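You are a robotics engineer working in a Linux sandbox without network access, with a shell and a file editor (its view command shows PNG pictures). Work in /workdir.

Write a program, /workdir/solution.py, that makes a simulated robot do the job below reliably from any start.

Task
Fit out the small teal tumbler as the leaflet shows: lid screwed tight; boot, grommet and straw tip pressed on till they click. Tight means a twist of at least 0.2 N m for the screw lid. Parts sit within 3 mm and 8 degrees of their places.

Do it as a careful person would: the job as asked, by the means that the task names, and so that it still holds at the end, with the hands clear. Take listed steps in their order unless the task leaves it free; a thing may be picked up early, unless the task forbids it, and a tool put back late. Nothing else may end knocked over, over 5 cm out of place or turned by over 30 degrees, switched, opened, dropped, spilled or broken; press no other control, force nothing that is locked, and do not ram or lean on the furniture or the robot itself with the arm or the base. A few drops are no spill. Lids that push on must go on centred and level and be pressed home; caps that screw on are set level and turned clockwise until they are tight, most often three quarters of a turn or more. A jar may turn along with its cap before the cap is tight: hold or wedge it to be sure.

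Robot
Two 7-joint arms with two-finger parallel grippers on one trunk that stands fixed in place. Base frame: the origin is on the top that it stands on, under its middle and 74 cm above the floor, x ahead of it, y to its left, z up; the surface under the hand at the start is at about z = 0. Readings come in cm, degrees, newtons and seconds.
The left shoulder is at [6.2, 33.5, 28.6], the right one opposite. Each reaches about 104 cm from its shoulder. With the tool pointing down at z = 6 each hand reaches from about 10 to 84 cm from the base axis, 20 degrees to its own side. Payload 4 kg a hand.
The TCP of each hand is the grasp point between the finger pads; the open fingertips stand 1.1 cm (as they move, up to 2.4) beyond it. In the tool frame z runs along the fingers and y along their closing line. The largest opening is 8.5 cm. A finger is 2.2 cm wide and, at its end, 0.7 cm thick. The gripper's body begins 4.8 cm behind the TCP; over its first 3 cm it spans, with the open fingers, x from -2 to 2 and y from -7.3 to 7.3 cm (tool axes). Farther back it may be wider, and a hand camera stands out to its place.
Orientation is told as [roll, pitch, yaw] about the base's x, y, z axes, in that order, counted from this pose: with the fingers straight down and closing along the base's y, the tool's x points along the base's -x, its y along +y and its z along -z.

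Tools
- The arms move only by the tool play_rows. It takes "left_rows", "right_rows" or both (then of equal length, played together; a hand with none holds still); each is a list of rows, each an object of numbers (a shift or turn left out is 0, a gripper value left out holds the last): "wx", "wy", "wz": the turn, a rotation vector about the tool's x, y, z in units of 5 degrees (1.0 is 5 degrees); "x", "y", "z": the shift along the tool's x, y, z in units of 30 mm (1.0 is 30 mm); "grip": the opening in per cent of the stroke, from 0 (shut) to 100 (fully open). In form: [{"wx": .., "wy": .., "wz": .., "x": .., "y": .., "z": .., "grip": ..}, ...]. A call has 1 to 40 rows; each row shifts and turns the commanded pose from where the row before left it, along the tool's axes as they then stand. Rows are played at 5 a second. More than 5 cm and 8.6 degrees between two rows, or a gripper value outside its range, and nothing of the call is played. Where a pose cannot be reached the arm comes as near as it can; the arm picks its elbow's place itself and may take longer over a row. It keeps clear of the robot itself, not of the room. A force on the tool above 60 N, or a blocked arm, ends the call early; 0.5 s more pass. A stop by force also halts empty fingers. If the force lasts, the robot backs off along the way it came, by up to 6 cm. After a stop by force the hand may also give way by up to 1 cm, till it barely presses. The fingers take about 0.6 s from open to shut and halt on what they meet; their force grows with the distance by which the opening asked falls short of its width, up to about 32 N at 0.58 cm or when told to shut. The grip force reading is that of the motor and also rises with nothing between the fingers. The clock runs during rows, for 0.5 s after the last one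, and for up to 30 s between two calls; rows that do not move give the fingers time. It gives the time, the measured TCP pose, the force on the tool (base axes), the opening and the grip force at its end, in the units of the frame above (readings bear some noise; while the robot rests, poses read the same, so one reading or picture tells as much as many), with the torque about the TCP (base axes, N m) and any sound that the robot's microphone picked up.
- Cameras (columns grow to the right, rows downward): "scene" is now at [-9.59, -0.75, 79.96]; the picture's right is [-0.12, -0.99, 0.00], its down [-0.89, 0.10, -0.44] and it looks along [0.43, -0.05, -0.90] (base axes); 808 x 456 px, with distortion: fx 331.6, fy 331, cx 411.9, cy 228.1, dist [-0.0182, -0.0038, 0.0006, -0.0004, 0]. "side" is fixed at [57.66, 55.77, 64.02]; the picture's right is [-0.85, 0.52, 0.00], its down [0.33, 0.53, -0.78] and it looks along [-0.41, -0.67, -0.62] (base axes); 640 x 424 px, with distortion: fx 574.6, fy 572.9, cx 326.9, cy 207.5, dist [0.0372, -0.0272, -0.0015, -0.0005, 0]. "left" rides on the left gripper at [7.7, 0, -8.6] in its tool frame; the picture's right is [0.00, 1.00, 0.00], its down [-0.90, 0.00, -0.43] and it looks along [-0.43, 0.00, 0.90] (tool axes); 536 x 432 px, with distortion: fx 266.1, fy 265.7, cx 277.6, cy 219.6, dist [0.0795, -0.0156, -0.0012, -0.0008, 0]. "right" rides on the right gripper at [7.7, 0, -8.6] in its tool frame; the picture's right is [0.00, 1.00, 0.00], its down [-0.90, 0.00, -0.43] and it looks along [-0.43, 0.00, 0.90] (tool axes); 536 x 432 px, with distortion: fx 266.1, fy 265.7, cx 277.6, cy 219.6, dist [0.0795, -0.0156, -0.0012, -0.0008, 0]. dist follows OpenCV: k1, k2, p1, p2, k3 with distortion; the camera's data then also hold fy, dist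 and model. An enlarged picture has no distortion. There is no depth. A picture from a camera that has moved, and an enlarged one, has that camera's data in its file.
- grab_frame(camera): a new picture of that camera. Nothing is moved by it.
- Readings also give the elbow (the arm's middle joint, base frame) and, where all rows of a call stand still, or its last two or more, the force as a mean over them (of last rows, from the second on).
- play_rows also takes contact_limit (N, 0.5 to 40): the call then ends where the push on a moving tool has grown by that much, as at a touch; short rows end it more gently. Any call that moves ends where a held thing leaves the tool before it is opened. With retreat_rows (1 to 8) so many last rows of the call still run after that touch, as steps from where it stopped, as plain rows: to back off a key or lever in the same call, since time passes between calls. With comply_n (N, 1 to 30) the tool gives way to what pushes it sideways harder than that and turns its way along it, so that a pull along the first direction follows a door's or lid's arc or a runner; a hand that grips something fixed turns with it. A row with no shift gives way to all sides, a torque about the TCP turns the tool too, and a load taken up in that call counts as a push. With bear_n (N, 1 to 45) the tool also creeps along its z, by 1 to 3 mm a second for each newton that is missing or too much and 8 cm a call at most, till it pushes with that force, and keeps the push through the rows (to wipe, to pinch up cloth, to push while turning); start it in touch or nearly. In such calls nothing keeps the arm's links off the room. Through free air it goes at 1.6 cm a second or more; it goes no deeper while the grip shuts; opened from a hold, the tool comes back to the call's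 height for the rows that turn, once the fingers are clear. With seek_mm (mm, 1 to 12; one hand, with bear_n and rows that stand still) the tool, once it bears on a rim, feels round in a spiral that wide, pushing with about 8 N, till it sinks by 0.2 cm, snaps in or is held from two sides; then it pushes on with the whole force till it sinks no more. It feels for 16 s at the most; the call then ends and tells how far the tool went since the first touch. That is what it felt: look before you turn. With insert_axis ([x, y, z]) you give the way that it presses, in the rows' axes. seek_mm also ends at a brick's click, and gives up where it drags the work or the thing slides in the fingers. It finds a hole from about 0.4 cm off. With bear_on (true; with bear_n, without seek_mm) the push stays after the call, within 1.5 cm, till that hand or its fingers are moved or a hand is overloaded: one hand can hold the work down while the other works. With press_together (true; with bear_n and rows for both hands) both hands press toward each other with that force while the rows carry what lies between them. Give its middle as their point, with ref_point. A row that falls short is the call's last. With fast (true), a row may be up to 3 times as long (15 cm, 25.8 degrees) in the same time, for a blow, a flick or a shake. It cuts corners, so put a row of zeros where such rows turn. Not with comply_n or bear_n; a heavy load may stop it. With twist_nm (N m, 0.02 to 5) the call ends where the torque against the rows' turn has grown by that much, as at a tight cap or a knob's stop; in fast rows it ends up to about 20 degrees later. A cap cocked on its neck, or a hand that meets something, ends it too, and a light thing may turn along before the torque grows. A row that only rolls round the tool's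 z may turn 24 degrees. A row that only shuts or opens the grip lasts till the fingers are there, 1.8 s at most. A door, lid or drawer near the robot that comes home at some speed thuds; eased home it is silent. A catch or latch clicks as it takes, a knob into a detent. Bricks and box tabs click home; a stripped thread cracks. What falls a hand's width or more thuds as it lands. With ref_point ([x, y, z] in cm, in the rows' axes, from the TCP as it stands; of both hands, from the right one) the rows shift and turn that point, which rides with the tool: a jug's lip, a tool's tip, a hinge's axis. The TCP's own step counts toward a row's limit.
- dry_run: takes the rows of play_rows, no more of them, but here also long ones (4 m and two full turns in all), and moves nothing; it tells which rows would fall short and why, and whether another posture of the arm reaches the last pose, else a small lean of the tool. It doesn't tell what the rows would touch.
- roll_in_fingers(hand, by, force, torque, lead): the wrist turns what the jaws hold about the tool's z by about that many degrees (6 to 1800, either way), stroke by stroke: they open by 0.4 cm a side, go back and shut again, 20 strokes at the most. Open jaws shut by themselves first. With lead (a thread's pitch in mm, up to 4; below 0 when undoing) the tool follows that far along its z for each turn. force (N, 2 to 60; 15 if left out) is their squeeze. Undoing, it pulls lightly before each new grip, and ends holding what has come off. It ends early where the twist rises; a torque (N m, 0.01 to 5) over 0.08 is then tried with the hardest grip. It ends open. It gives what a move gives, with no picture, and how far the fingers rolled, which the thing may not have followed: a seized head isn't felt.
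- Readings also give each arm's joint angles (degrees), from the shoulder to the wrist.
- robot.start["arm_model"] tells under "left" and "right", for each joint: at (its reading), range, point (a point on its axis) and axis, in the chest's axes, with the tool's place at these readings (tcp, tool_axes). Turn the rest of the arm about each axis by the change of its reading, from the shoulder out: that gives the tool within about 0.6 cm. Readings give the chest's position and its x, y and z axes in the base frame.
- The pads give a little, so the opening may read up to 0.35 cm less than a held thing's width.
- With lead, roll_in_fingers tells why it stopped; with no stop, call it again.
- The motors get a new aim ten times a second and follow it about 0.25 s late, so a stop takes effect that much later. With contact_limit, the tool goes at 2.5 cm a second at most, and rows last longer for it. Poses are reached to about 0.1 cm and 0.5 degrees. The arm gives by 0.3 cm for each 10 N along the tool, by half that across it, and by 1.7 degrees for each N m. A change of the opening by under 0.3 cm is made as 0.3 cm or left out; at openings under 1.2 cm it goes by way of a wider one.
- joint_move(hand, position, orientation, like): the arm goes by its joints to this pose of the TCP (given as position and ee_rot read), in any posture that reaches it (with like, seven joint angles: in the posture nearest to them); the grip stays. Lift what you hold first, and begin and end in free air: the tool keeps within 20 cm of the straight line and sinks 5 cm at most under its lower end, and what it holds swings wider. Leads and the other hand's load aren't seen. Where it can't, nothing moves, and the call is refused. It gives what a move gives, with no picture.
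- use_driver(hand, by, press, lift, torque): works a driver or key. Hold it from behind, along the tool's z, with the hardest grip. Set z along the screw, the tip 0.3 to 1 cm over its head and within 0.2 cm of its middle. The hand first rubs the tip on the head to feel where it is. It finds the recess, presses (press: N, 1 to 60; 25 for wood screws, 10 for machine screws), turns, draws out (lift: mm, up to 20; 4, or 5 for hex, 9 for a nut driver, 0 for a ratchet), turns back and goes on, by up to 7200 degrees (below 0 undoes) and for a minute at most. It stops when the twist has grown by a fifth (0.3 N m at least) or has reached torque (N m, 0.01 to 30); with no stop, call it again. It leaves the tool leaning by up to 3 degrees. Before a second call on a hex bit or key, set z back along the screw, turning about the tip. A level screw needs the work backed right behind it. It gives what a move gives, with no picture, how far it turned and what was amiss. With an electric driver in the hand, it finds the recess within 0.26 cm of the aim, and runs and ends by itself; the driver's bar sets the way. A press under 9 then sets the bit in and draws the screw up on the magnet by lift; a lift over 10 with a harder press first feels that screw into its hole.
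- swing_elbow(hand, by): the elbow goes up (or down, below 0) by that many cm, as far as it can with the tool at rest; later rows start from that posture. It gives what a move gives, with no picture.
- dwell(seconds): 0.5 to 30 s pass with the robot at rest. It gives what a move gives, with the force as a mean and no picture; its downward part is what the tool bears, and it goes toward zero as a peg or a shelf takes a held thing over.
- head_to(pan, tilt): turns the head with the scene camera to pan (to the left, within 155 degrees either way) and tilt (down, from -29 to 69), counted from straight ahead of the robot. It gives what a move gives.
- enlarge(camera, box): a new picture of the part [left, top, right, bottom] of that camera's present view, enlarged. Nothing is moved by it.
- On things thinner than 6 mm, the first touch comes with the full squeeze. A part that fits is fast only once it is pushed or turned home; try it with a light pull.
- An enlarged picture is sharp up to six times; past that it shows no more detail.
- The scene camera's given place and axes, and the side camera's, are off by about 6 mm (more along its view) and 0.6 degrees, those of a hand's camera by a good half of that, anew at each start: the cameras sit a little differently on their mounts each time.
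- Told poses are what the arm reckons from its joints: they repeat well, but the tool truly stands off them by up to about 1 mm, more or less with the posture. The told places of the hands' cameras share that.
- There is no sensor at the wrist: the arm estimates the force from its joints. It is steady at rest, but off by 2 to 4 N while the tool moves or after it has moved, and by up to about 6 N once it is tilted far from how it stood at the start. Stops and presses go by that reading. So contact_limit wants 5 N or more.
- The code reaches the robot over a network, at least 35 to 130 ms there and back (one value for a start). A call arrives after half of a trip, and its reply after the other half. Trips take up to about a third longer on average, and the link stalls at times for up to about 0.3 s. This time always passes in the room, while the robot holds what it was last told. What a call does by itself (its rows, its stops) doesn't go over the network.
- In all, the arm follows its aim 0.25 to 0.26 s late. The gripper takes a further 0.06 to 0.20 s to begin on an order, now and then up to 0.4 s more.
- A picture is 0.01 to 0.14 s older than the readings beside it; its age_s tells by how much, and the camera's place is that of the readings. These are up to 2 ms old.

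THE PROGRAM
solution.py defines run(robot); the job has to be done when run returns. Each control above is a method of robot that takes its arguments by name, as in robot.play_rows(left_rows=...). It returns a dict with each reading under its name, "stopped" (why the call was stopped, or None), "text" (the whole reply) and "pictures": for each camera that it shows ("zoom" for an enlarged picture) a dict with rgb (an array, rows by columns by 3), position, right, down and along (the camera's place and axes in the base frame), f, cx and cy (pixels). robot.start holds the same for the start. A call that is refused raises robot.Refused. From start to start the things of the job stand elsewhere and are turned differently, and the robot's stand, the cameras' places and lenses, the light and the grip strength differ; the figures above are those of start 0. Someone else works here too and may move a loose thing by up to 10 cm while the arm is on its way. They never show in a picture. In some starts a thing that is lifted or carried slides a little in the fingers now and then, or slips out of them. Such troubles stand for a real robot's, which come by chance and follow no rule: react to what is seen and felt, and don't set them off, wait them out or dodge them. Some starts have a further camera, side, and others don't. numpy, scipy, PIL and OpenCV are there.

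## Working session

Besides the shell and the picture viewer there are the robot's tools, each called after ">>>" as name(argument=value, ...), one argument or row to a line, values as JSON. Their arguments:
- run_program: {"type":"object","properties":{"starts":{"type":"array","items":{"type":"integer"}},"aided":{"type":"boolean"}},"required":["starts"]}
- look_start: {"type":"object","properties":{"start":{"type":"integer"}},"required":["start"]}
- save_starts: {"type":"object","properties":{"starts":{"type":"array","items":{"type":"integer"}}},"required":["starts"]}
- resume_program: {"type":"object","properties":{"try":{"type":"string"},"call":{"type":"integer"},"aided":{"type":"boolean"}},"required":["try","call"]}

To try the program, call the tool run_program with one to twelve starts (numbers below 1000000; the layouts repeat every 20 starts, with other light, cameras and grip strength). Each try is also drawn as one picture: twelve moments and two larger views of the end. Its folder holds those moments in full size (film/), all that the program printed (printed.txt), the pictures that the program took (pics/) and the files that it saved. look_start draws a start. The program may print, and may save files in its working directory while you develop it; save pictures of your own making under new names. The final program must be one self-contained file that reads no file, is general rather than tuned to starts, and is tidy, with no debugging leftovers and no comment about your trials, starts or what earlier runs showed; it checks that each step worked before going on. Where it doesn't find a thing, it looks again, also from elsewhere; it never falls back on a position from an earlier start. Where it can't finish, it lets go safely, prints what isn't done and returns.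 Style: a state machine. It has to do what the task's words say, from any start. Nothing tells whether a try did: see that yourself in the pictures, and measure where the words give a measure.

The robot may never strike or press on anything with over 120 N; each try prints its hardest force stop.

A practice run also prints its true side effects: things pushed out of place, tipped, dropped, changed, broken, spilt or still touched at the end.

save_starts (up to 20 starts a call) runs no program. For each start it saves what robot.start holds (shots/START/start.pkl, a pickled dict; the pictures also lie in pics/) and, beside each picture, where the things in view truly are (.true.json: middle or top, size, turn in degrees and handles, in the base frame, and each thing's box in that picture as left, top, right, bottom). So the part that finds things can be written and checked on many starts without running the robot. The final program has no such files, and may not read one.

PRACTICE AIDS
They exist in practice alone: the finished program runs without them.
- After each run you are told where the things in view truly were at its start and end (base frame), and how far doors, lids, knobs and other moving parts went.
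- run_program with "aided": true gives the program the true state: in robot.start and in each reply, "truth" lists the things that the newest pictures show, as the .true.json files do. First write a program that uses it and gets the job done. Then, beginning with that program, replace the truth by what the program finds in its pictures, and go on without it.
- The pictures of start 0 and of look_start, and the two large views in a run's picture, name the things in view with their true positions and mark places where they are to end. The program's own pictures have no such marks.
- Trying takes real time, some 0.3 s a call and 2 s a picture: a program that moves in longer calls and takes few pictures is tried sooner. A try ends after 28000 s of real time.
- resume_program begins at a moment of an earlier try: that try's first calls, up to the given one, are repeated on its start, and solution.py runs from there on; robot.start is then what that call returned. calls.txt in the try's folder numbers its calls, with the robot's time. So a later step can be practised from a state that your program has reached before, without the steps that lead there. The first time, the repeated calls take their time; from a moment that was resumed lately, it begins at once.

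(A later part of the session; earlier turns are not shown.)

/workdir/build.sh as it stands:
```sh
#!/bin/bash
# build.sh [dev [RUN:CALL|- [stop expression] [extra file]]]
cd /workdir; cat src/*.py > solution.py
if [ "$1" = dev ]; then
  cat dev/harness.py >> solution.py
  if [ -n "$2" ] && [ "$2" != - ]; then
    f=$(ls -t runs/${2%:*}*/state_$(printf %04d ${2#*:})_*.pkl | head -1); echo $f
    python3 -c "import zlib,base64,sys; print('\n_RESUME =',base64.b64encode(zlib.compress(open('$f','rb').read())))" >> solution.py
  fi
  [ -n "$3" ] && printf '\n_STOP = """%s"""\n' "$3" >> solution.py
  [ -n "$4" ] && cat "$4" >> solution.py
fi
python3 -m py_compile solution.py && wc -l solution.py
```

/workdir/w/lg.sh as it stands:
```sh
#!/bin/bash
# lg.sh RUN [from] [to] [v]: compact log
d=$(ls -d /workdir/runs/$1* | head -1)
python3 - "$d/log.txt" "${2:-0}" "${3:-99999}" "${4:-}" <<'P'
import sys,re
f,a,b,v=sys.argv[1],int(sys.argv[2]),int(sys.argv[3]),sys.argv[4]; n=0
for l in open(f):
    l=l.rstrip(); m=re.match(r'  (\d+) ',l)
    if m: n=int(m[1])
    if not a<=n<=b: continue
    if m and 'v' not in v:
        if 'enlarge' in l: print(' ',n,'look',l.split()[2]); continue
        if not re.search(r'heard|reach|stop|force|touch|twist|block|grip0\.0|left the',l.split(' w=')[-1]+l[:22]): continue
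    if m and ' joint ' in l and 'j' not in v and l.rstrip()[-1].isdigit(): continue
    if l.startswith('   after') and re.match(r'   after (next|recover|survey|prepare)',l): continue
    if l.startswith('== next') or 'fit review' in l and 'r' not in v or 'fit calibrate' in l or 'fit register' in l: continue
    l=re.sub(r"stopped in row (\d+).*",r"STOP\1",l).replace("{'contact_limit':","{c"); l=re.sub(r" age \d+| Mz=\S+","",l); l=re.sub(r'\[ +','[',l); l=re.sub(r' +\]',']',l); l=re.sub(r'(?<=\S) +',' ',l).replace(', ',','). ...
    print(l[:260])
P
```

>>> run_program(
  starts=[750,747,749],
  aided=true,
)

```text
start 750: the program ran to its end; ended at 923 s after 578 calls; force stops 0; side effects: none; picture: runs/071_start750/film.png
truly, at the start (base frame, cm): silicone boot middle [26.8, -1.9, 1.3], turned -110.0 degrees; ring handle middle [27.4, 15.8, 5.9], turned -73.0 degrees; seal ring middle [25.0, 25.5, 2.9], turned -73.0 degrees; drinking straw middle [34.9, -27.5, 9.1], turned -104.0 degrees; daisy topper middle [25.3, -20.5, 3.2], turned -104.0 degrees; small teal tumbler middle [34.8, 22.2, 4.6], turned -177.0 degrees; screw lid middle [35.1, -17.4, 2.8], turned 74.0 degrees; straw grommet middle [26.6, -15.1, 2.0], turned -104.0 degrees; straw tip middle [24.0, -25.8, 3.9], turned -104.0 degrees; tumbler leaflet middle [59.3, -9.8, 13.3], turned -83.0 degrees; lid parts board middle [31.1, -21.9, 1.7], turned -104.0 degrees; cup parts board middle [32.0, 21.1, 4.6], turned -73.0 degrees; mica tub middle [66.5, -62.0, 3.5], turned -75.0 degrees
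truly, at the end (base frame, cm): silicone boot middle [27.1, -2.5, 1.3], turned -157.0 degrees; ring handle middle [25.6, -2.4, 8.4], turned 178.0 degrees; seal ring middle [27.0, -2.5, 12.9], turned -88.0 degrees; drinking straw middle [27.0, -2.5, 10.1], turned -114.0 degrees; daisy topper middle [27.1, -2.5, 15.3], turned -59.0 degrees; small teal tumbler middle [27.1, -2.5, 6.8], turned -166.0 degrees; screw lid middle [27.1, -2.5, 12.8], turned -2.0 degrees; straw grommet middle [27.1, -2.5, 14.0], turned -114.0 degrees; straw tip middle [27.1, -2.5, 19.3], turned -165.0 degrees
[78] tumbler: it catches on the way in
[139] handle: it catches on the way in
[190] seal: it catches on the way in
[236] lid: it catches on the way in
[238] lid: it holds fast to the tumbler
[375] straw: it catches on the way in
[429] daisy: it catches on the way in
[477] tip: it catches on the way in
[578] The tumbler is fitted out.
cpu 93

start 747: the program ran to its end; ended at 912 s after 559 calls; force stops 0; side effects: none; picture: runs/071_start747/film.png
truly, at the start (base frame, cm): silicone boot middle [21.5, -4.1, 1.3], turned -84.0 degrees; ring handle middle [23.2, 8.9, 5.9], turned -87.0 degrees; seal ring middle [23.2, 18.9, 2.9], turned -87.0 degrees; drinking straw middle [34.7, -29.7, 9.1], turned -88.0 degrees; daisy topper middle [23.5, -25.7, 3.2], turned -88.0 degrees; small teal tumbler middle [32.5, 17.9, 4.6], turned -16.0 degrees; screw lid middle [31.5, -20.5, 2.8], turned 105.0 degrees; straw grommet middle [23.3, -20.2, 2.0], turned -88.0 degrees; straw tip middle [23.7, -31.2, 3.9], turned -88.0 degrees; tumbler leaflet middle [54.4, -15.0, 13.3], turned -96.0 degrees; cup parts board middle [29.0, 12.9, 4.6], turned -87.0 degrees;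 lid parts board middle [29.5, -25.4, 1.7], turned -88.0 degrees; mica tub middle [61.5, -67.0, 3.5], turned -74.0 degrees
truly, at the end (base frame, cm): silicone boot middle [22.2, -3.9, 1.3], turned -129.0 degrees; ring handle middle [20.8, -4.3, 8.4], turned -164.0 degrees; seal ring middle [22.2, -3.9, 12.9], turned -84.0 degrees; drinking straw middle [22.1, -4.0, 10.1], turned -92.0 degrees; daisy topper middle [22.2, -3.9, 15.3], turned -45.0 degrees; small teal tumbler middle [22.2, -3.9, 6.8], turned -45.0 degrees; screw lid middle [22.2, -3.9, 12.8], turned -26.0 degrees; straw grommet middle [22.2, -3.9, 14.0], turned -74.0 degrees; straw tip middle [22.2, -3.9, 19.4], turned -118.0 degrees
[79] tumbler: it catches on the way in
[144] handle: it catches on the way in
[196] seal: it catches on the way in
[239] lid: it catches on the way in
[241] lid: it holds fast to the tumbler
[395] straw: it catches on the way in
[449] daisy: it catches on the way in
[507] tip: it catches on the way in
[559] The tumbler is fitted out.
cpu 89

start 749: the program ran to its end; ended at 1313 s after 732 calls; force stops 0; side effects: none; picture: runs/071_start749/film.png
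truly, at the start (base frame, cm): silicone boot middle [26.7, -0.7, 1.3], turned -74.0 degrees; ring handle middle [26.1, 17.6, 5.9], turned -97.0 degrees; seal ring middle [27.8, 27.4, 2.9], turned -97.0 degrees; drinking straw middle [35.9, -26.9, 9.1], turned -101.0 degrees; daisy topper middle [25.9, -20.5, 3.2], turned -101.0 degrees; small teal tumbler middle [37.3, 16.2, 4.6], turned -46.0 degrees; screw lid middle [40.2, -20.8, 2.8], turned 122.0 degrees; straw grommet middle [26.9, -15.1, 2.0], turned -101.0 degrees; straw tip middle [24.9, -25.9, 3.9], turned -101.0 degrees; tumbler leaflet middle [61.5, 12.9, 13.3], turned -92.0 degrees; cup parts board middle [32.5, 20.5, 4.6], turned -97.0 degrees; mica tub middle [66.5, -62.0, 3.5], turned -74.0 degrees; lid parts board middle [31.8, -21.6, 1.7], turned -101.0 degrees
truly, at the end (base frame, cm): silicone boot middle [27.3, -0.7, 1.3], turned -120.0 degrees; ring handle middle [25.8, -0.3, 8.4], turned 163.0 degrees; seal ring middle [27.3, -0.7, 12.9], turned 145.0 degrees; drinking straw middle [27.3, -0.6, 10.1], turned -76.0 degrees; daisy topper middle [27.3, -0.7, 15.3], turned -135.0 degrees; small teal tumbler middle [27.3, -0.7, 6.8], turned -152.0 degrees; screw lid middle [27.3, -0.7, 12.8], turned 1.0 degrees; straw grommet middle [27.3, -0.7, 14.0], turned -60.0 degrees; straw tip middle [27.4, -0.7, 19.3], turned -139.0 degrees
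[73] tumbler: it catches on the way in
[119] handle: it slipped out of the fingers
[137] handle: it is not seen in its place
[140] handle: it is not seen in its place
[231] handle: it catches on the way in
[286] seal: it catches on the way in
[334] lid: it catches on the way in
[336] lid: it holds fast to the tumbler
[463] straw: the right arm was stopped: stopped (right hand): the held thing left the tool; the commanded pose is now the measured one
[521] straw: it catches on the way in
[579] daisy: it catches on the way in
[630] tip: it catches on the way in
[732] The tumbler is fitted out.
cpu 169
```

```bash
cd /workdir; ./build.sh && python3 w/lint.py; cp solution.py w/final_072.py; ./build.sh dev
```

```text
2614 solution.py
unused arg hides eye 253
unused arg outline eye 268
2738 solution.py
```

>>> run_program(
  starts=[751,752,753,754,755,756,757,758,759,760,761,762],
  aided=true,
)

```text
start 751: the program ran to its end; ended at 798 s after 490 calls; force stops 0; side effects: none; picture: runs/072_start751/film.png
truly, at the start (base frame, cm): silicone boot middle [23.2, -6.4, 1.3], turned -63.0 degrees; ring handle middle [24.9, 8.0, 5.9], turned -79.0 degrees; seal ring middle [23.6, 17.8, 2.9], turned -79.0 degrees; drinking straw middle [30.2, -31.5, 9.1], turned -100.0 degrees; daisy topper middle [20.1, -25.3, 3.2], turned -100.0 degrees; small teal tumbler middle [36.8, 21.1, 4.6], turned -108.0 degrees; screw lid middle [33.9, -19.6, 2.8], turned -175.0 degrees; straw grommet middle [24.1, -15.6, 0.9], turned -32.0 degrees; straw tip middle [19.2, -30.7, 3.9], turned -100.0 degrees; tumbler leaflet middle [56.6, -5.5, 13.3], turned -91.0 degrees; mica tub middle [61.5, -67.0, 3.5], turned -74.0 degrees; lid parts board middle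 [26.1, -26.3, 1.7], turned -100.0 degrees; cup parts board middle [30.2, 12.7, 4.6], turned -79.0 degrees
truly, at the end (base frame, cm): silicone boot middle [30.1, -4.1, 1.3], turned -137.0 degrees; ring handle middle [28.6, -4.5, 8.4], turned -167.0 degrees; seal ring middle [30.1, -4.1, 12.9], turned -93.0 degrees; drinking straw middle [30.1, -4.2, 10.1], turned -76.0 degrees; daisy topper middle [30.1, -4.2, 15.3], turned -104.0 degrees; small teal tumbler middle [30.1, -4.1, 6.8], turned -85.0 degrees; screw lid middle [30.1, -4.1, 12.8], turned 96.0 degrees; straw grommet middle [30.1, -4.1, 14.0], turned 14.0 degrees; straw tip middle [30.1, -4.2, 19.3], turned -117.0 degrees
[490] The tumbler is fitted out.
cpu 99

start 752: the program ran to its end; ended at 698 s after 414 calls; force stops 0; side effects: none; picture: runs/072_start752/film.png
truly, at the start (base frame, cm): silicone boot middle [24.6, -0.7, 1.3], turned -91.0 degrees; ring handle middle [27.2, 12.4, 5.9], turned -65.0 degrees; seal ring middle [23.4, 21.6, 2.9], turned -65.0 degrees; drinking straw middle [29.2, -25.1, 9.1], turned -116.0 degrees; daisy topper middle [21.3, -16.2, 3.2], turned -116.0 degrees; small teal tumbler middle [35.5, 13.7, 4.6], turned -55.0 degrees; screw lid middle [35.2, -19.8, 2.8], turned -122.0 degrees; straw grommet middle [31.1, -9.8, 0.9], turned 31.0 degrees; straw tip middle [18.8, -21.1, 3.9], turned -116.0 degrees; tumbler leaflet middle [56.8, -0.9, 13.3], turned -91.0 degrees; cup parts board middle [31.1, 18.3, 4.6], turned -65.0 degrees; mica tub middle [61.5, -62.0, 3.5], turned -74.0 degrees; lid parts board middle [26.7, -18.8, 1.7], turned -116.0 degrees
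truly, at the end (base frame, cm): silicone boot middle [24.5, -1.1, 1.3], turned -137.0 degrees; ring handle middle [23.1, -1.4, 8.4], turned -166.0 degrees; seal ring middle [24.5, -1.1, 12.9], turned -64.0 degrees; drinking straw middle [24.6, -1.1, 10.1], turned -98.0 degrees; daisy topper middle [24.5, -1.1, 15.3], turned -106.0 degrees; small teal tumbler middle [24.5, -1.1, 6.8], turned -165.0 degrees; screw lid middle [24.5, -1.1, 12.8], turned 157.0 degrees; straw grommet middle [24.5, -1.1, 14.0], turned 95.0 degrees; straw tip middle [24.6, -1.1, 19.4], turned -68.0 degrees
[414] The tumbler is fitted out.
cpu 90

start 753: the program ran to its end; ended at 806 s after 489 calls; force stops 0; side effects: none; picture: runs/072_start753/film.png
truly, at the start (base frame, cm): silicone boot middle [23.0, -0.5, 1.3], turned -86.0 degrees; ring handle middle [25.4, 15.1, 5.9], turned -98.0 degrees; seal ring middle [27.3, 24.8, 2.9], turned -98.0 degrees; drinking straw middle [29.9, -26.0, 9.1], turned -106.0 degrees; daisy topper middle [20.6, -18.6, 3.2], turned -106.0 degrees; small teal tumbler middle [34.5, 16.4, 4.6], turned 143.0 degrees; screw lid middle [35.3, -20.6, 2.8], turned 114.0 degrees; straw grommet middle [22.1, -13.4, 2.0], turned -106.0 degrees; straw tip middle [19.1, -23.9, 3.9], turned -106.0 degrees; tumbler leaflet middle [55.6, 1.3, 13.3], turned -89.0 degrees; lid parts board middle [26.4, -20.3, 1.7], turned -106.0 degrees; cup parts board middle [31.9, 17.9, 4.6], turned -98.0 degrees; mica tub middle [61.5, -62.0, 3.5], turned -74.0 degrees
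truly, at the end (base frame, cm): silicone boot middle [23.0, -0.5, 1.3], turned -129.0 degrees; ring handle middle [21.6, -1.0, 8.4], turned -164.0 degrees; seal ring middle [23.0, -0.5, 12.9], turned -94.0 degrees; drinking straw middle [23.1, -0.5, 10.1], turned -124.0 degrees; daisy topper middle [23.0, -0.6, 15.3], turned -102.0 degrees; small teal tumbler middle [23.0, -0.5, 6.8], turned -60.0 degrees; screw lid middle [23.0, -0.5, 12.8], turned -4.0 degrees; straw grommet middle [23.0, -0.5, 14.0], turned -92.0 degrees; straw tip middle [23.1, -0.6, 19.4], turned -152.0 degrees
[44] tumbler: it has moved
[95] tumbler: the tumbler is not where it was
[489] The tumbler is fitted out.
cpu 119

start 754: the program ran to its end; ended at 1059 s after 639 calls; force stops 0; side effects: none; picture: runs/072_start754/film.png
truly, at the start (base frame, cm): silicone boot middle [17.1, 11.8, 1.3], turned -70.0 degrees; ring handle middle [18.1, 27.8, 5.9], turned -90.0 degrees; seal ring middle [18.6, 37.7, 2.9], turned -90.0 degrees; drinking straw middle [26.0, -14.2, 9.1], turned -106.0 degrees; daisy topper middle [16.7, -6.8, 3.2], turned -106.0 degrees; small teal tumbler middle [31.1, 26.4, 4.6], turned -61.0 degrees; screw lid middle [30.0, -8.8, 2.8], turned -33.0 degrees; straw grommet middle [18.2, -1.5, 2.0], turned -106.0 degrees; straw tip middle [15.1, -12.1, 3.9], turned -106.0 degrees; tumbler leaflet middle [50.3, 10.4, 13.3], turned -88.0 degrees; mica tub middle [57.5, 65.0, 3.5], turned -104.0 degrees; lid parts board middle [22.4, -8.5, 1.7], turned -106.0 degrees; cup parts board middle [24.1, 31.4, 4.6], turned -90.0 degrees; mica tub middle [55.5, 73.0, 3.5], turned -106.0 degrees
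truly, at the end (base frame, cm): silicone boot middle [17.4, 12.2, 1.3], turned -118.0 degrees; ring handle middle [16.0, 11.5, 8.4], turned -154.0 degrees; seal ring middle [17.3, 12.2, 12.9], turned -79.0 degrees; drinking straw middle [17.3, 12.2, 10.1], turned -91.0 degrees; daisy topper middle [17.4, 12.2, 15.3], turned -153.0 degrees; small teal tumbler middle [17.4, 12.2, 6.8], turned -3.0 degrees; screw lid middle [17.4, 12.2, 12.8], turned 180.0 degrees; straw grommet middle [17.4, 12.2, 14.0], turned -48.0 degrees; straw tip middle [17.4, 12.2, 19.4], turned -155.0 degrees
[324] straw: the right arm was stopped: stopped (right hand): the held thing left the tool; the commanded pose is now the measured one
[377] straw: it catches on the way in
[394] straw: it catches on the way in
[407] straw: it catches on the way in
[420] straw: it catches on the way in
[433] straw: it catches on the way in
[452] straw: it lies elsewhere
[639] The tumbler is fitted out.
cpu 127

start 755: the program ran to its end; ended at 860 s after 533 calls; force stops 0; side effects: none; picture: runs/072_start755/film.png
truly, at the start (base frame, cm): silicone boot middle [23.5, 1.7, 1.3], turned -112.0 degrees; ring handle middle [26.7, 14.2, 5.9], turned -82.0 degrees; seal ring middle [25.8, 24.1, 2.9], turned -82.0 degrees; drinking straw middle [33.8, -23.5, 9.1], turned -94.0 degrees; daisy topper middle [23.2, -18.2, 3.2], turned -94.0 degrees; small teal tumbler middle [36.1, 19.7, 4.6], turned 91.0 degrees; screw lid middle [36.2, -11.9, 2.8], turned 176.0 degrees; straw grommet middle [22.9, -5.7, 0.8], turned 177.0 degrees; straw tip middle [22.8, -23.7, 3.9], turned -94.0 degrees; tumbler leaflet middle [56.0, -0.6, 13.3], turned -89.0 degrees; cup parts board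 middle [32.1, 18.7, 4.6], turned -82.0 degrees; lid parts board middle [29.2, -18.6, 1.7], turned -94.0 degrees; mica tub middle [61.5, -62.0, 3.5], turned -74.0 degrees
truly, at the end (base frame, cm): silicone boot middle [33.2, 3.2, 1.3], turned -130.0 degrees; ring handle middle [31.8, 3.0, 8.4], turned -167.0 degrees; seal ring middle [33.2, 3.2, 12.9], turned -119.0 degrees; drinking straw middle [33.2, 3.2, 10.1], turned -49.0 degrees; daisy topper middle [33.2, 3.2, 15.3], turned -108.0 degrees; small teal tumbler middle [33.2, 3.2, 6.8], turned -167.0 degrees; screw lid middle [33.2, 3.2, 12.8], turned 74.0 degrees; straw grommet middle [33.2, 3.2, 14.0], turned -156.0 degrees; straw tip middle [33.2, 3.2, 19.3], turned -27.0 degrees
[284] grommet: it has moved
[533] The tumbler is fitted out.
cpu 117

start 756: the program ran to its end; ended at 737 s after 452 calls; force stops 0; side effects: none; picture: runs/072_start756/film.png
truly, at the start (base frame, cm): silicone boot middle [25.0, -3.6, 1.3], turned -81.0 degrees; ring handle middle [22.5, 20.0, 5.9], turned -117.0 degrees; seal ring middle [27.4, 28.6, 2.9], turned -117.0 degrees; drinking straw middle [33.2, -23.3, 9.1], turned -89.0 degrees; daisy topper middle [22.2, -19.0, 3.2], turned -89.0 degrees; small teal tumbler middle [33.3, 14.3, 4.6], turned -22.0 degrees; screw lid middle [34.2, -11.9, 2.8], turned 17.0 degrees; straw grommet middle [22.1, -13.5, 2.0], turned -89.0 degrees; straw tip middle [22.3, -24.5, 3.9], turned -89.0 degrees; tumbler leaflet middle [56.4, -4.3, 13.3], turned -92.0 degrees; cup parts board middle [29.5, 20.6, 4.6], turned -117.0 degrees; mica tub middle [61.5, -62.0, 3.5], turned -74.0 degrees; lid parts board middle [28.2, -18.9, 1.7], turned -89.0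 degrees
truly, at the end (base frame, cm): silicone boot middle [25.2, -3.0, 1.3], turned -127.0 degrees; ring handle middle [23.8, -3.4, 8.4], turned -165.0 degrees; seal ring middle [25.2, -3.0, 12.9], turned 157.0 degrees; drinking straw middle [25.1, -3.0, 10.1], turned -152.0 degrees; daisy topper middle [25.2, -3.0, 15.3], turned -107.0 degrees; small teal tumbler middle [25.2, -3.0, 6.8], turned 0.0 degrees; screw lid middle [25.2, -3.0, 12.8], turned -117.0 degrees; straw grommet middle [25.2, -3.0, 14.0], turned -90.0 degrees; straw tip middle [25.2, -3.0, 19.3], turned -175.0 degrees
[395] tip: it catches on the way in
[452] The tumbler is fitted out.
cpu 91

start 757: the program ran to its end; ended at 715 s after 437 calls; force stops 0; side effects: none; picture: runs/072_start757/film.png
truly, at the start (base frame, cm): silicone boot middle [29.3, -2.1, 1.3], turned -122.0 degrees; ring handle middle [27.8, 13.0, 5.9], turned -82.0 degrees; seal ring middle [26.9, 22.9, 2.9], turned -82.0 degrees; drinking straw middle [40.0, -23.5, 9.1], turned -82.0 degrees; daisy topper middle [28.5, -20.6, 3.2], turned -82.0 degrees; small teal tumbler middle [42.6, 11.1, 4.6], turned 29.0 degrees; screw lid middle [35.3, -24.4, 2.8], turned -87.0 degrees; straw grommet middle [27.7, -15.1, 2.0], turned -82.0 degrees; straw tip middle [29.3, -26.0, 3.9], turned -82.0 degrees; tumbler leaflet middle [61.9, 1.8, 13.3], turned -90.0 degrees; cup parts board middle [33.3, 17.5, 4.6], turned -82.0 degrees; lid parts board middle [34.4, -19.7, 1.7], turned -82.0 degrees
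truly, at the end (base frame, cm): silicone boot middle [29.5, -2.2, 1.3], turned -164.0 degrees; ring handle middle [28.1, -2.7, 8.4], turned -162.0 degrees; seal ring middle [29.5, -2.2, 12.9], turned -109.0 degrees; drinking straw middle [29.5, -2.1, 10.1], turned -81.0 degrees; daisy topper middle [29.5, -2.2, 15.3], turned -103.0 degrees; small teal tumbler middle [29.5, -2.2, 6.8], turned -132.0 degrees; screw lid middle [29.5, -2.2, 12.8], turned -161.0 degrees; straw grommet middle [29.5, -2.2, 14.0], turned -43.0 degrees; straw tip middle [29.5, -2.2, 19.4], turned -126.0 degrees
[437] The tumbler is fitted out.
cpu 88

start 758: the program ran to its end; ended at 787 s after 480 calls; force stops 0; side effects: none; picture: runs/072_start758/film.png
truly, at the start (base frame, cm): silicone boot middle [30.8, -1.5, 1.3], turned -94.0 degrees; ring handle middle [31.5, 11.0, 5.9], turned -86.0 degrees; seal ring middle [31.3, 20.9, 2.9], turned -86.0 degrees; drinking straw middle [35.6, -28.8, 9.1], turned -105.0 degrees; daisy topper middle [26.2, -21.6, 3.2], turned -105.0 degrees; small teal tumbler middle [41.3, 12.0, 4.6], turned -70.0 degrees; screw lid middle [34.7, -17.6, 2.8], turned 107.0 degrees; straw grommet middle [27.7, -16.3, 2.0], turned -105.0 degrees; straw tip middle [24.7, -26.9, 3.9], turned -105.0 degrees; tumbler leaflet middle [60.8, -6.3, 13.3], turned -91.0 degrees; lid parts board middle [32.0, -23.2, 1.7], turned -105.0 degrees; cup parts board middle [37.2, 15.1, 4.6], turned -86.0 degrees
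truly, at the end (base frame, cm): silicone boot middle [31.3, -1.8, 1.3], turned -139.0 degrees; ring handle middle [29.8, -2.1, 8.4], turned -166.0 degrees; seal ring middle [31.2, -1.7, 12.9], turned -172.0 degrees; drinking straw middle [31.3, -1.7, 10.1], turned -122.0 degrees; daisy topper middle [31.3, -1.8, 15.3], turned -106.0 degrees; small teal tumbler middle [31.3, -1.8, 6.8], turned -159.0 degrees; screw lid middle [31.3, -1.8, 12.8], turned -12.0 degrees; straw grommet middle [31.3, -1.8, 14.0], turned -121.0 degrees; straw tip middle [31.2, -1.7, 19.3], turned -128.0 degrees
[303] straw: the right arm was stopped: stopped (right hand): the held thing left the tool; the commanded pose is now the measured one
[480] The tumbler is fitted out.
cpu 114

start 759: the program ran to its end; ended at 704 s after 427 calls; force stops 0; side effects: none; picture: runs/072_start759/film.png
truly, at the start (base frame, cm): silicone boot middle [25.6, -1.2, 1.3], turned -61.0 degrees; ring handle middle [21.0, 18.7, 5.9], turned -102.0 degrees; seal ring middle [23.6, 28.3, 2.9], turned -102.0 degrees; drinking straw middle [34.3, -23.5, 9.1], turned -89.0 degrees; daisy topper middle [23.2, -19.2, 3.2], turned -89.0 degrees; small teal tumbler middle [33.9, 14.5, 4.6], turned -57.0 degrees; screw lid middle [31.6, -11.9, 2.8], turned 166.0 degrees; straw grommet middle [23.1, -13.7, 2.0], turned -89.0 degrees; straw tip middle [23.3, -24.7, 3.9], turned -89.0 degrees; tumbler leaflet middle [54.3, 1.4, 13.3], turned -84.0 degrees; cup parts board middle [27.6, 21.1, 4.6], turned -102.0 degrees; lid parts board middle [29.2, -19.1, 1.7], turned -89.0 degrees
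truly, at the end (base frame, cm): silicone boot middle [26.3, -0.7, 1.3], turned -111.0 degrees; ring handle middle [24.9, -1.0, 8.4], turned -172.0 degrees; seal ring middle [26.3, -0.7, 12.9], turned 163.0 degrees; drinking straw middle [26.3, -0.7, 10.1], turned -105.0 degrees; daisy topper middle [26.2, -0.8, 15.3], turned -50.0 degrees; small teal tumbler middle [26.3, -0.7, 6.8], turned -36.0 degrees; screw lid middle [26.3, -0.7, 12.8], turned 29.0 degrees; straw grommet middle [26.3, -0.7, 14.0], turned -87.0 degrees; straw tip middle [26.3, -0.7, 19.3], turned -40.0 degrees
[427] The tumbler is fitted out.
cpu 92

start 760: the program ran to its end; ended at 703 s after 430 calls; force stops 0; side effects: none; picture: runs/072_start760/film.png
truly, at the start (base frame, cm): silicone boot middle [21.5, -1.5, 1.3], turned -82.0 degrees; ring handle middle [23.3, 15.6, 5.9], turned -69.0 degrees; seal ring middle [20.2, 25.0, 2.9], turned -69.0 degrees; drinking straw middle [32.9, -24.4, 9.1], turned -108.0 degrees; daisy topper middle [23.8, -16.8, 3.2], turned -108.0 degrees; small teal tumbler middle [35.5, 17.6, 4.6], turned -57.0 degrees; screw lid middle [32.1, -15.8, 2.8], turned -73.0 degrees; straw grommet middle [25.5, -11.6, 2.0], turned -108.0 degrees; straw tip middle [22.1, -22.1, 3.9], turned -108.0 degrees; tumbler leaflet middle [54.3, -0.3, 13.3], turned -91.0 degrees; cup parts board middle [27.6, 21.1, 4.6], turned -69.0 degrees; lid parts board middle [29.5, -18.6, 1.7], turned -108.0 degrees
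truly, at the end (base frame, cm): silicone boot middle [21.6, -2.1, 1.3], turned -122.0 degrees; ring handle middle [20.3, -2.6, 8.4], turned -161.0 degrees; seal ring middle [21.6, -2.1, 12.9], turned -94.0 degrees; drinking straw middle [21.6, -2.0, 10.1], turned -18.0 degrees; daisy topper middle [21.6, -2.1, 15.3], turned -100.0 degrees; small teal tumbler middle [21.6, -2.1, 6.8], turned -161.0 degrees; screw lid middle [21.6, -2.1, 12.8], turned -145.0 degrees; straw grommet middle [21.6, -2.1, 14.0], turned -90.0 degrees; straw tip middle [21.6, -2.1, 19.4], turned -149.0 degrees
[430] The tumbler is fitted out.
cpu 91

start 761: the program ran to its end; ended at 728 s after 443 calls; force stops 0; side effects: none; picture: runs/072_start761/film.png
truly, at the start (base frame, cm): silicone boot middle [25.3, 5.5, 1.3], turned -111.0 degrees; ring handle middle [24.3, 23.9, 5.9], turned -94.0 degrees; seal ring middle [25.5, 33.8, 2.9], turned -94.0 degrees; drinking straw middle [29.7, -18.2, 9.1], turned -106.0 degrees; daisy topper middle [20.4, -10.9, 3.2], turned -106.0 degrees; small teal tumbler middle [38.4, 32.6, 4.6], turned -98.0 degrees; screw lid middle [28.3, -9.7, 2.8], turned -141.0 degrees; straw grommet middle [21.9, -5.6, 2.0], turned -106.0 degrees; straw tip middle [18.9, -16.2, 3.9], turned -106.0 degrees; cup parts board middle [30.5, 27.1, 4.6], turned -94.0 degrees; tumbler leaflet middle [54.2, 3.2, 13.3], turned -92.0 degrees; lid parts board middle [26.2, -12.5, 1.7], turned -106.0 degrees
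truly, at the end (base frame, cm): silicone boot middle [25.3, 5.8, 1.3], turned -157.0 degrees; ring handle middle [23.8, 5.4, 8.4], turned -168.0 degrees; seal ring middle [25.3, 5.7, 12.9], turned 160.0 degrees; drinking straw middle [25.3, 5.7, 10.1], turned -44.0 degrees; daisy topper middle [25.3, 5.7, 15.3], turned -46.0 degrees; small teal tumbler middle [25.3, 5.8, 6.8], turned 14.0 degrees; screw lid middle [25.3, 5.8, 12.8], turned 114.0 degrees; straw grommet middle [25.3, 5.8, 14.0], turned -137.0 degrees; straw tip middle [25.3, 5.8, 19.3], turned -152.0 degrees
[443] The tumbler is fitted out.
cpu 91

start 762: the program ran to its end; ended at 772 s after 477 calls; force stops 0; side effects: none; picture: runs/072_start762/film.png
truly, at the start (base frame, cm): silicone boot middle [27.3, -13.4, 1.3], turned -86.0 degrees; ring handle middle [26.4, 9.2, 5.9], turned -98.0 degrees; seal ring middle [28.3, 19.0, 2.9], turned -98.0 degrees; drinking straw middle [39.5, -34.4, 9.1], turned -87.0 degrees; daisy topper middle [28.3, -30.6, 3.2], turned -87.0 degrees; small teal tumbler middle [40.0, 1.9, 4.6], turned -100.0 degrees; screw lid middle [36.7, -21.4, 2.8], turned -123.0 degrees; straw grommet middle [27.9, -25.1, 2.0], turned -87.0 degrees; straw tip middle [28.6, -36.1, 3.9], turned -87.0 degrees; tumbler leaflet middle [59.0, -11.0, 13.3], turned -90.0 degrees; lid parts board middle [34.2, -30.2, 1.7], turned -87.0 degrees; cup parts board middle [32.9, 12.0, 4.6], turned -98.0 degrees
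truly, at the end (base frame, cm): silicone boot middle [27.7, -13.8, 1.3], turned -134.0 degrees; ring handle middle [26.3, -14.1, 8.4], turned -164.0 degrees; seal ring middle [27.7, -13.8, 12.9], turned -160.0 degrees; drinking straw middle [27.6, -13.8, 10.1], turned -47.0 degrees; daisy topper middle [27.7, -13.8, 15.3], turned -106.0 degrees; small teal tumbler middle [27.7, -13.8, 6.8], turned 128.0 degrees; screw lid middle [27.7, -13.8, 12.8], turned 87.0 degrees; straw grommet middle [27.7, -13.8, 14.0], turned -74.0 degrees; straw tip middle [27.7, -13.8, 19.3], turned -28.0 degrees
[477] The tumbler is fitted out.
cpu 93
```

```bash
cd /workdir; w/lg.sh 072_start753 78 112 | cut -c1-220; echo; w/lg.sh 072_start754 355 440 | grep -v "fit see_hold" | cut -c1-200
```

```text
  81 look left
     fit see_hold score 0.66 shown 0.90 step [0.33 -0.18 0.01] [-0.01 -1.18 0.16]
     fit see_hold score 0.64 shown 0.90 step [0.15 -0.14 0.05] [-1.18 -1.37 0.19]
  84 l grip0.0 t=167.1 p=[37.39,4.94,20.47] r=[3.4,33.7,58.1] F=[3.0,0.3,0.2] w=5.18 T[35.1,1.9,14.5]/34
   after hand_over cpu 4.6: tumbler at [35.1 2.03 14.84] err [0.1 0.13 0.44] tilt 33.8/34
== line_up tumbler [86]
  93 look left
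     fit see_hold score 0.36 shown 0.98 step [0.25 0.02 0.] [-0.54 -1.13 0.01]
     fit see_hold score 0.55 shown 0.98 step [-0.21 0.05 0.74] [2.22 -13.63 1.05]
     fit see_hold score 0.33 shown 0.97 step [-0.48 0. 0.87] [-3.64 -21.92 1.11]
     fit see_hold score 0.56 shown 0.98 step [-0.39 0.12 0.67] [-1.12 3.67 -1.37]
     fit see_hold score 0.26 shown 0.68 step [-0.73 -0.06 0.08] [3.49 -1.31 -9.57]
     fit see_hold score 0.45 shown 0.96 step [-0.13 0.06 0.64] [-2.1 16.88 -4.3]
     fit cup_shift score 0.67 shown 0.80 step [-0.25 0.24 -0.] [0. -0. 0.]
     held tumbler at [24.5 -0.68 12.78] err [1.2 -0.08 -0.12] tilt 13.8/0 | top boot at [22.85 -0.36 1.27] err [-0.15 0.14 -0.03] tilt 0.0/0
  95 look left
     fit cup_shift score 0.03 shown 0.47 step [-0.12 -0.32 0.] [-0. 0. -0.]
     fit cup_shift score 0.00 shown 0.00 step [2.65 -0.03 -0.] [-0.01 0.01 0.]
   after line_up cpu 0.8: tumbler at [22.89 -0.39 10.05] err [1.19 -0.09 -0.45] tilt 0.3/14
!! tumbler: the tumbler is not where it was
== recover tumbler [95]
  96 l grip0.0 t=186.4 p=[23.19,-0.47,17.4] r=[2.2,13.9,1.6] F=[-0.1,0.1,1.2] w=5.18 T[21.7,-0.3,10.5]/14
== survey tumbler [98]
  104 look scene
     fit <genexpr>:board score 0.85 shown 1.00 step [0.01 0.07 0.02] [0.06 0.01 0.13]
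     fit <genexpr>:board score 0.95 shown 0.94 step [-0.15 -0.51 0.03] [-0.01 0.03 0.19]
  105 look left
  106 look right
  107 look scene
  108 look scene
     survey 0.77 handle at [25.38 15.07 6.21] err [-0.02 -0.03 0.31] tilt 0.8/0
     survey 0.77 lid at [35.46 -20.77 2.73] err [0.16 -0.17 -0.07] tilt 0.0/0
     fit bow_fits:handle score 0.85 shown 1.00 step [-0.01 -0. 0.02] [-0.01 -0.05 0.41]
     fit settled:handle score 0.55 shown 1.00 step [-0.04 0.29 -0.] [-0. -0. 0.01]
     fit settled:lid score 0.81 shown 1.00 step [0. 0. -0.] [0. 0. -0.]
     survey 0.87 seal at [27.32 24.82 2.97] err [0.02 0.02 0.07] tilt 0.0/0
     survey 0.68 grommet at [22.26 -13.52 1.98] err [0.16 -0.12 -0.02] tilt 0.0/0
     survey 0.71 daisy at [21.02 -19. 2.39] err [0.42 -0.4 -0.81] tilt 0.0/0
     fit settled:seal score 0.91 shown 1.00 step [0. -0. 0.] [0. -0. -0.]
     fit settled:seal score 0.89 shown 1.00 step [-0. 0. 0.] [-0. -0. -0.]
     fit settled:grommet score 0.65 shown 1.00 step [-0.01 0. -0.] [-0. -0. 0.]
     fit settled:grommet score 0.69 shown 0.96 step [0. -0. 0.] [-0. -0. -0.]
     fit settled:daisy score 0.73 shown 1.00 step [0. 0. 0.] [-0. -0. -0.04]
     fit settled:daisy score 0.72 shown 1.00 step [0. 0.01 -0.] [-0. -0. -0.01]
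     survey 0.83 straw at [29.9 -26.08 9.02] err [-0. -0.08 -0.08] tilt 2.0/0
     fit settled:straw score 0.87 shown 0.89 step [0.2 -0.13 0.] [0. 0. -0.]
     survey 0.84 tip at [19.17 -24.05 3.91] err [0.07 -0.15 0.01] tilt 3.3/0
     fit settled:tip score 0.81 shown 1.00 step [0.04 -0.06 0.] [0. -0. -0.]
     fit settled:tip score 0.84 shown 1.00 step [0.04 -0.05 0.] [0. -0. -0.]
== line_up tumbler [108]

  359 look right
  362 r grip0.0 t=609.1 p=[24.82,4.37,22.33] r=[-16.2,-34.7,72.3] F=[3.3,-1.3,-1.1] w=0.8 T[28.7,8.2,15.3]/38 T[17.3,12.1,6.8]/0
   after hand_over cpu 4.3: straw at [28.74 8.34 15.28] err [0.04 0.14 -0.02] tilt 37.9/38
== line_up straw [364]
  370 look right
     fit cup_shift score 0.57 shown 0.60 step [-0.3 -0.07 -0.] [0. -0. -0.]
     held straw at [17.35 12.17 27.31] err [-0.15 -0.03 -0.89] tilt 6.2/1 | top grommet at [17.22 12.14 13.96] err [-0.08 0.04 -0.04] tilt 0.0/0
  372 look right
     fit cup_shift score 0.72 shown 0.73 step [0.02 -0.03 0.] [-0.02 0.01 0.]
     held straw at [17.21 12.14 24.87] err [0.01 0.04 -0.93] tilt 0.2/7 | top grommet at [17.24 12.1 13.96] err [-0.06 0. -0.04] tilt 0.0/0
   after line_up cpu 0.7: straw at [17.21 12.14 24.87] err [0.01 0.04 -0.93] tilt 0.2/7
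== insert straw [372]
  377 r n25 t=630.9 p=[16.35,11.77,32.42] r=[0.3,-6.0,14.8] F=[1.2,-1.0,0.8] w=0.8 T[17.3,12.0,23.6]/7 T[17.3,12.2,6.8]/0 {c 6.0} STOP3
!! straw: it catches on the way in
  379 look right
     fit <genexpr>:tumbler score 0.70 shown 0.99 step [-0.07 -0.01 0.06] [-0. -0.09 -0.]
     fit <genexpr>:tumbler score 0.41 shown 0.96 step [-0.67 -0.18 -0.05] [1.64 0.24 -0.]
   after insert cpu 0.3: straw at [17.17 12.04 28.13] err [-0.03 0.04 -0.87] tilt 0.2/7
== line_up straw [379]
  386 look right
     fit cup_shift score 0.46 shown 0.62 step [0.27 0.09 -0.] [0. -0. -0.]
     held straw at [16.68 12.35 28.02] err [-0.62 0.25 -0.98] tilt 4.4/7 | top grommet at [17.5 12.2 13.96] err [0.2 -0. -0.04] tilt 0.0/0
  388 look right
     fit cup_shift score 0.76 shown 0.79 step [-0. -0. 0.] [0.02 -0.06 -0.]
     held straw at [17.58 12.22 24.85] err [-0.52 0.22 -1.05] tilt 0.1/2 | top grommet at [17.5 12.19 13.96] err [0.2 -0.01 -0.04] tilt 0.0/0
   after line_up cpu 0.7: straw at [17.58 12.22 24.85] err [-0.52 0.22 -1.05] tilt 0.1/2
== insert straw [388]
  393 r n25 t=657.0 p=[18.2,12.17,32.5] r=[0.1,-1.6,166.2] F=[1.6,-2.3,0.0] w=0.8 T[18.0,12.1,23.6]/2 T[17.3,12.2,6.8]/0 {c 6.0} STOP3
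  394 r n25 t=658.0 p=[18.13,12.18,32.47] r=[0.2,-1.7,166.2] F=[1.8,-2.3,-0.9] w=0.8 T[17.9,12.2,23.6]/2 T[17.3,12.2,6.8]/0 {c 6.0} STOP2
!! straw: it catches on the way in
  396 look right
     fit <genexpr>:tumbler score 0.62 shown 0.98 step [-0. -0.01 -0.03] [0.06 -0.23 -0.]
     fit <genexpr>:tumbler score 0.41 shown 0.96 step [0.45 -0.15 -0.18] [0.29 0.9 0.]
   after insert cpu 0.2: straw at [17.43 12.36 28.18] err [-0.57 0.26 -1.02] tilt 0.1/2
== line_up straw [396]
  399 look right
     fit cup_shift score 0.47 shown 0.66 step [-0.01 -0.01 -0.] [0. 0. -0.]
     held straw at [17.47 12.19 28.14] err [-0.63 0.19 -1.06] tilt 0.3/2 | top grommet at [17.5 12.18 13.96] err [0.2 -0.02 -0.04] tilt 0.0/0
  401 look right
     fit cup_shift score 0.78 shown 0.78 step [-0.02 -0. 0.] [0.02 -0.05 -0.]
     held straw at [17.59 12.2 24.79] err [-0.61 0.2 -1.11] tilt 0.2/2 | top grommet at [17.48 12.18 13.96] err [0.18 -0.02 -0.04] tilt 0.0/0
   after line_up cpu 0.5: straw at [17.59 12.2 24.79] err [-0.61 0.2 -1.11] tilt 0.2/2
== insert straw [401]
  406 r n25 t=671.2 p=[18.48,11.97,32.51] r=[-0.1,-1.7,165.7] F=[0.9,-0.9,1.5] w=0.8 T[18.3,12.0,23.6]/2 T[17.3,12.2,6.8]/0 {c 6.0} STOP3
  407 r n25 t=672.2 p=[18.49,11.95,32.5] r=[-0.1,-1.7,165.7] F=[0.7,-1.5,1.6] w=0.8 T[18.3,12.0,23.6]/2 T[17.3,12.2,6.8]/0 {c 6.0} STOP3
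!! straw: it catches on the way in
  409 look right
     fit <genexpr>:tumbler score 0.67 shown 0.97 step [0.07 -0.04 -0.02] [0.72 0.08 -0.]
     fit <genexpr>:tumbler score 0.43 shown 0.95 step [0.44 -0.07 -0.31] [1.02 1.37 -0.]
   after insert cpu 0.2: straw at [17.7 12.1 28.12] err [-0.6 0.2 -1.08] tilt 0.2/2
== line_up straw [409]
  412 look right
     fit cup_shift score 0.50 shown 0.68 step [0.01 0.08 -0.] [0. 0. -0.]
     held straw at [17.49 12.16 28.11] err [-0.61 0.06 -1.09] tilt 0.2/2 | top grommet at [17.49 12.26 13.96] err [0.19 0.06 -0.04] tilt 0.0/0
  414 look right
     fit cup_shift score 0.76 shown 0.79 step [-0.01 -0.04 0.] [0.02 -0.05 -0.]
     held straw at [17.53 12.25 24.84] err [-0.67 0.05 -1.06] tilt 0.1/2 | top grommet at [17.48 12.22 13.96] err [0.18 0.02 -0.04] tilt 0.0/0
   after line_up cpu 0.5: straw at [17.53 12.25 24.84] err [-0.67 0.05 -1.06] tilt 0.1/2
== insert straw [414]
  419 r n25 t=686.0 p=[18.24,12.12,32.52] r=[-0.1,-1.8,-179.2] F=[0.6,-0.7,1.4] w=0.8 T[18.0,12.1,23.6]/2 T[17.3,12.2,6.8]/0 {c 6.0} STOP2
  420 r n25 t=687.0 p=[18.24,12.12,32.52] r=[-0.1,-1.8,-179.2] F=[1.4,-0.4,1.8] w=0.8 T[18.0,12.1,23.6]/2 T[17.3,12.2,6.8]/0 {c 6.0} STOP2
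!! straw: it catches on the way in
  422 look right
     fit <genexpr>:tumbler score 0.62 shown 0.98 step [0.03 0.04 -0.01] [0.13 -0.2 -0.]
     fit <genexpr>:tumbler score 0.44 shown 0.96 step [0.53 0.03 -0.] [0. 0.87 -0.]
   after insert cpu 0.3: straw at [17.43 12.06 28.06] err [-0.67 0.06 -1.04] tilt 0.1/2
== line_up straw [422]
  425 look right
     fit cup_shift score 0.46 shown 0.54 step [0. -0.06 -0.] [0. 0. 0.]
     held straw at [17.53 12.3 28.14] err [-0.47 0.4 -1.06] tilt 0.1/2 | top grommet at [17.48 12.16 13.96] err [0.18 -0.04 -0.04] tilt 0.0/0
  427 look right
     fit cup_shift score 0.76 shown 0.79 step [0. 0.01 0.] [0.01 -0.06 0.]
     held straw at [17.48 12.13 24.8] err [-0.52 0.33 -1.1] tilt 0.1/2 | top grommet at [17.49 12.16 13.96] err [0.19 -0.04 -0.04] tilt 0.0/0
   after line_up cpu 0.5: straw at [17.48 12.13 24.8] err [-0.52 0.33 -1.1] tilt 0.1/2
== insert straw [427]
  432 r n25 t=701.6 p=[18.27,11.84,32.52] r=[0.0,-1.8,151.0] F=[0.8,-1.7,1.2] w=0.8 T[18.1,11.9,23.6]/2 T[17.3,12.2,6.8]/0 {c 6.0} STOP3
  433 r n25 t=702.6 p=[18.27,11.84,32.52] r=[0.0,-1.8,151.0] F=[1.5,-1.5,0.3] w=0.8 T[18.1,11.9,23.6]/2 T[17.3,12.2,6.8]/0 {c 6.0} STOP2
!! straw: it catches on the way in
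  435 look right
     fit <genexpr>:tumbler score 0.65 shown 0.97 step [0.01 0.02 -0.15] [0.07 -0.3 -0.]
     fit <genexpr>:tumbler score 0.44 shown 0.96 step [0.43 -0.25 -0.17] [0.31 0.94 0.]
   after insert cpu 0.2: straw at [17.61 12.3 28.01] err [-0.49 0.4 -1.09] tilt 0.1/2
== lay_down straw [435]
```

```bash
cd /workdir; w/lg.sh 072_start754 355 390 | grep -E "look|see_hold|held" | cut -c1-200; grep -A2 -B3 "holds fast" runs/071_start7*/log.txt | grep fit | cut -c1-120; python3 - <<'P'
import cv2,numpy as np
ims=[cv2.imread(f'/workdir/runs/072_start754/fit_{n:04d}.jpg') for n in (370,386,399)]+[cv2.imread(f'/workdir/runs/072_start753/fit_{n:04d}.jpg') for n in (81,93)]
ims=[cv2.resize(i,(536,432)) for i in ims]; ims.append(ims[0]*0)
cv2.imwrite('/workdir/w/m.png',np.vstack([np.hstack(ims[:3]),np.hstack(ims[3:])]))
P
```

```text
  359 look right
     fit see_hold score 0.85 shown 0.80 step [0.08 0.02 0.12] [0.01 -1.06 0.23]
     fit see_hold score 0.86 shown 0.79 step [0.13 0.01 0.1] [0.15 -1.12 0.23]
  370 look right
     fit see_hold score 0.46 shown 0.92 step [-0.01 0.03 0.] [0.07 0.04 -0.03]
     fit see_hold score 0.62 shown 0.94 step [-0.61 0.05 0.87] [0.15 6.14 -0.25]
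     fit see_hold score 0.62 shown 0.94 step [-0.63 0.05 0.89] [0.09 -18.81 -0.26]
     fit see_hold score 0.36 shown 0.54 step [-0.99 -0.24 -0.86] [0.1 -0.75 1.]
     fit see_hold score 0.43 shown 0.61 step [-1.13 0.05 0.44] [-0.31 -2.41 0.52]
     fit see_hold score 0.56 shown 0.87 step [-0.3 0.08 -0.08] [0.51 -2.68 1.14]
     held straw at [17.35 12.17 27.31] err [-0.15 -0.03 -0.89] tilt 6.2/1 | top grommet at [17.22 12.14 13.96] err [-0.08 0.04 -0.04] tilt 0.0/0
  372 look right
     held straw at [17.21 12.14 24.87] err [0.01 0.04 -0.93] tilt 0.2/7 | top grommet at [17.24 12.1 13.96] err [-0.06 0. -0.04] tilt 0.0/0
  379 look right
  386 look right
     fit see_hold score 0.38 shown 0.94 step [0.17 -0.06 0.] [-0.17 0.37 0.54]
     fit see_hold score 0.64 shown 0.95 step [0.04 -0.04 0.18] [0.13 -4.38 1.41]
     fit see_hold score 0.39 shown 1.00 step [-0.96 0. 0.45] [0.73 -18.69 -0.61]
     fit see_hold score 0.61 shown 0.92 step [0. -0.02 -0.54] [-0.06 21.4 0.94]
     fit see_hold score 0.32 shown 0.60 step [0.3 -0.04 -0.15] [1.92 -17.89 -2.26]
     fit see_hold score 0.49 shown 0.96 step [0.32 -0.16 0.22] [-3.08 7. 1.84]
     held straw at [16.68 12.35 28.02] err [-0.62 0.25 -0.98] tilt 4.4/7 | top grommet at [17.5 12.2 13.96] err [0.2 -0. -0.04] tilt 0.0/0
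  388 look right
     held straw at [17.58 12.22 24.85] err [-0.52 0.22 -1.05] tilt 0.1/2 | top grommet at [17.5 12.19 13.96] err [0.2 -0.01 -0.04] tilt 0.0/0
runs/071_start747/log.txt-     fit <genexpr>:tumbler score 0.36 shown 0.70 step [-0.93 -0.66  0.07] [-0.45 -0.96 -0.  ]
runs/071_start747/log.txt-     fit <genexpr>:tumbler score 0.83 shown 0.54 step [ 0.05 -0.03 -0.04] [-0.34  0.24  0.  ]
runs/071_start749/log.txt-     fit <genexpr>:tumbler score 0.39 shown 0.75 step [-0.7  -0.33  0.43] [-0.47  1.16  0.  ]
runs/071_start749/log.txt-     fit <genexpr>:tumbler score 0.81 shown 0.53 step [-0.04 -0.08  0.05] [0.23 0.14 0.  ]
runs/071_start750/log.txt-     fit <genexpr>:tumbler score 0.34 shown 0.76 step [ 0.67 -0.1  -0.05] [-0.32 -0.71  0.  ]
runs/071_start750/log.txt-     fit <genexpr>:tumbler score 0.84 shown 0.53 step [-0.08 -0.03  0.08] [-0.02 -0.06 -0.  ]
```

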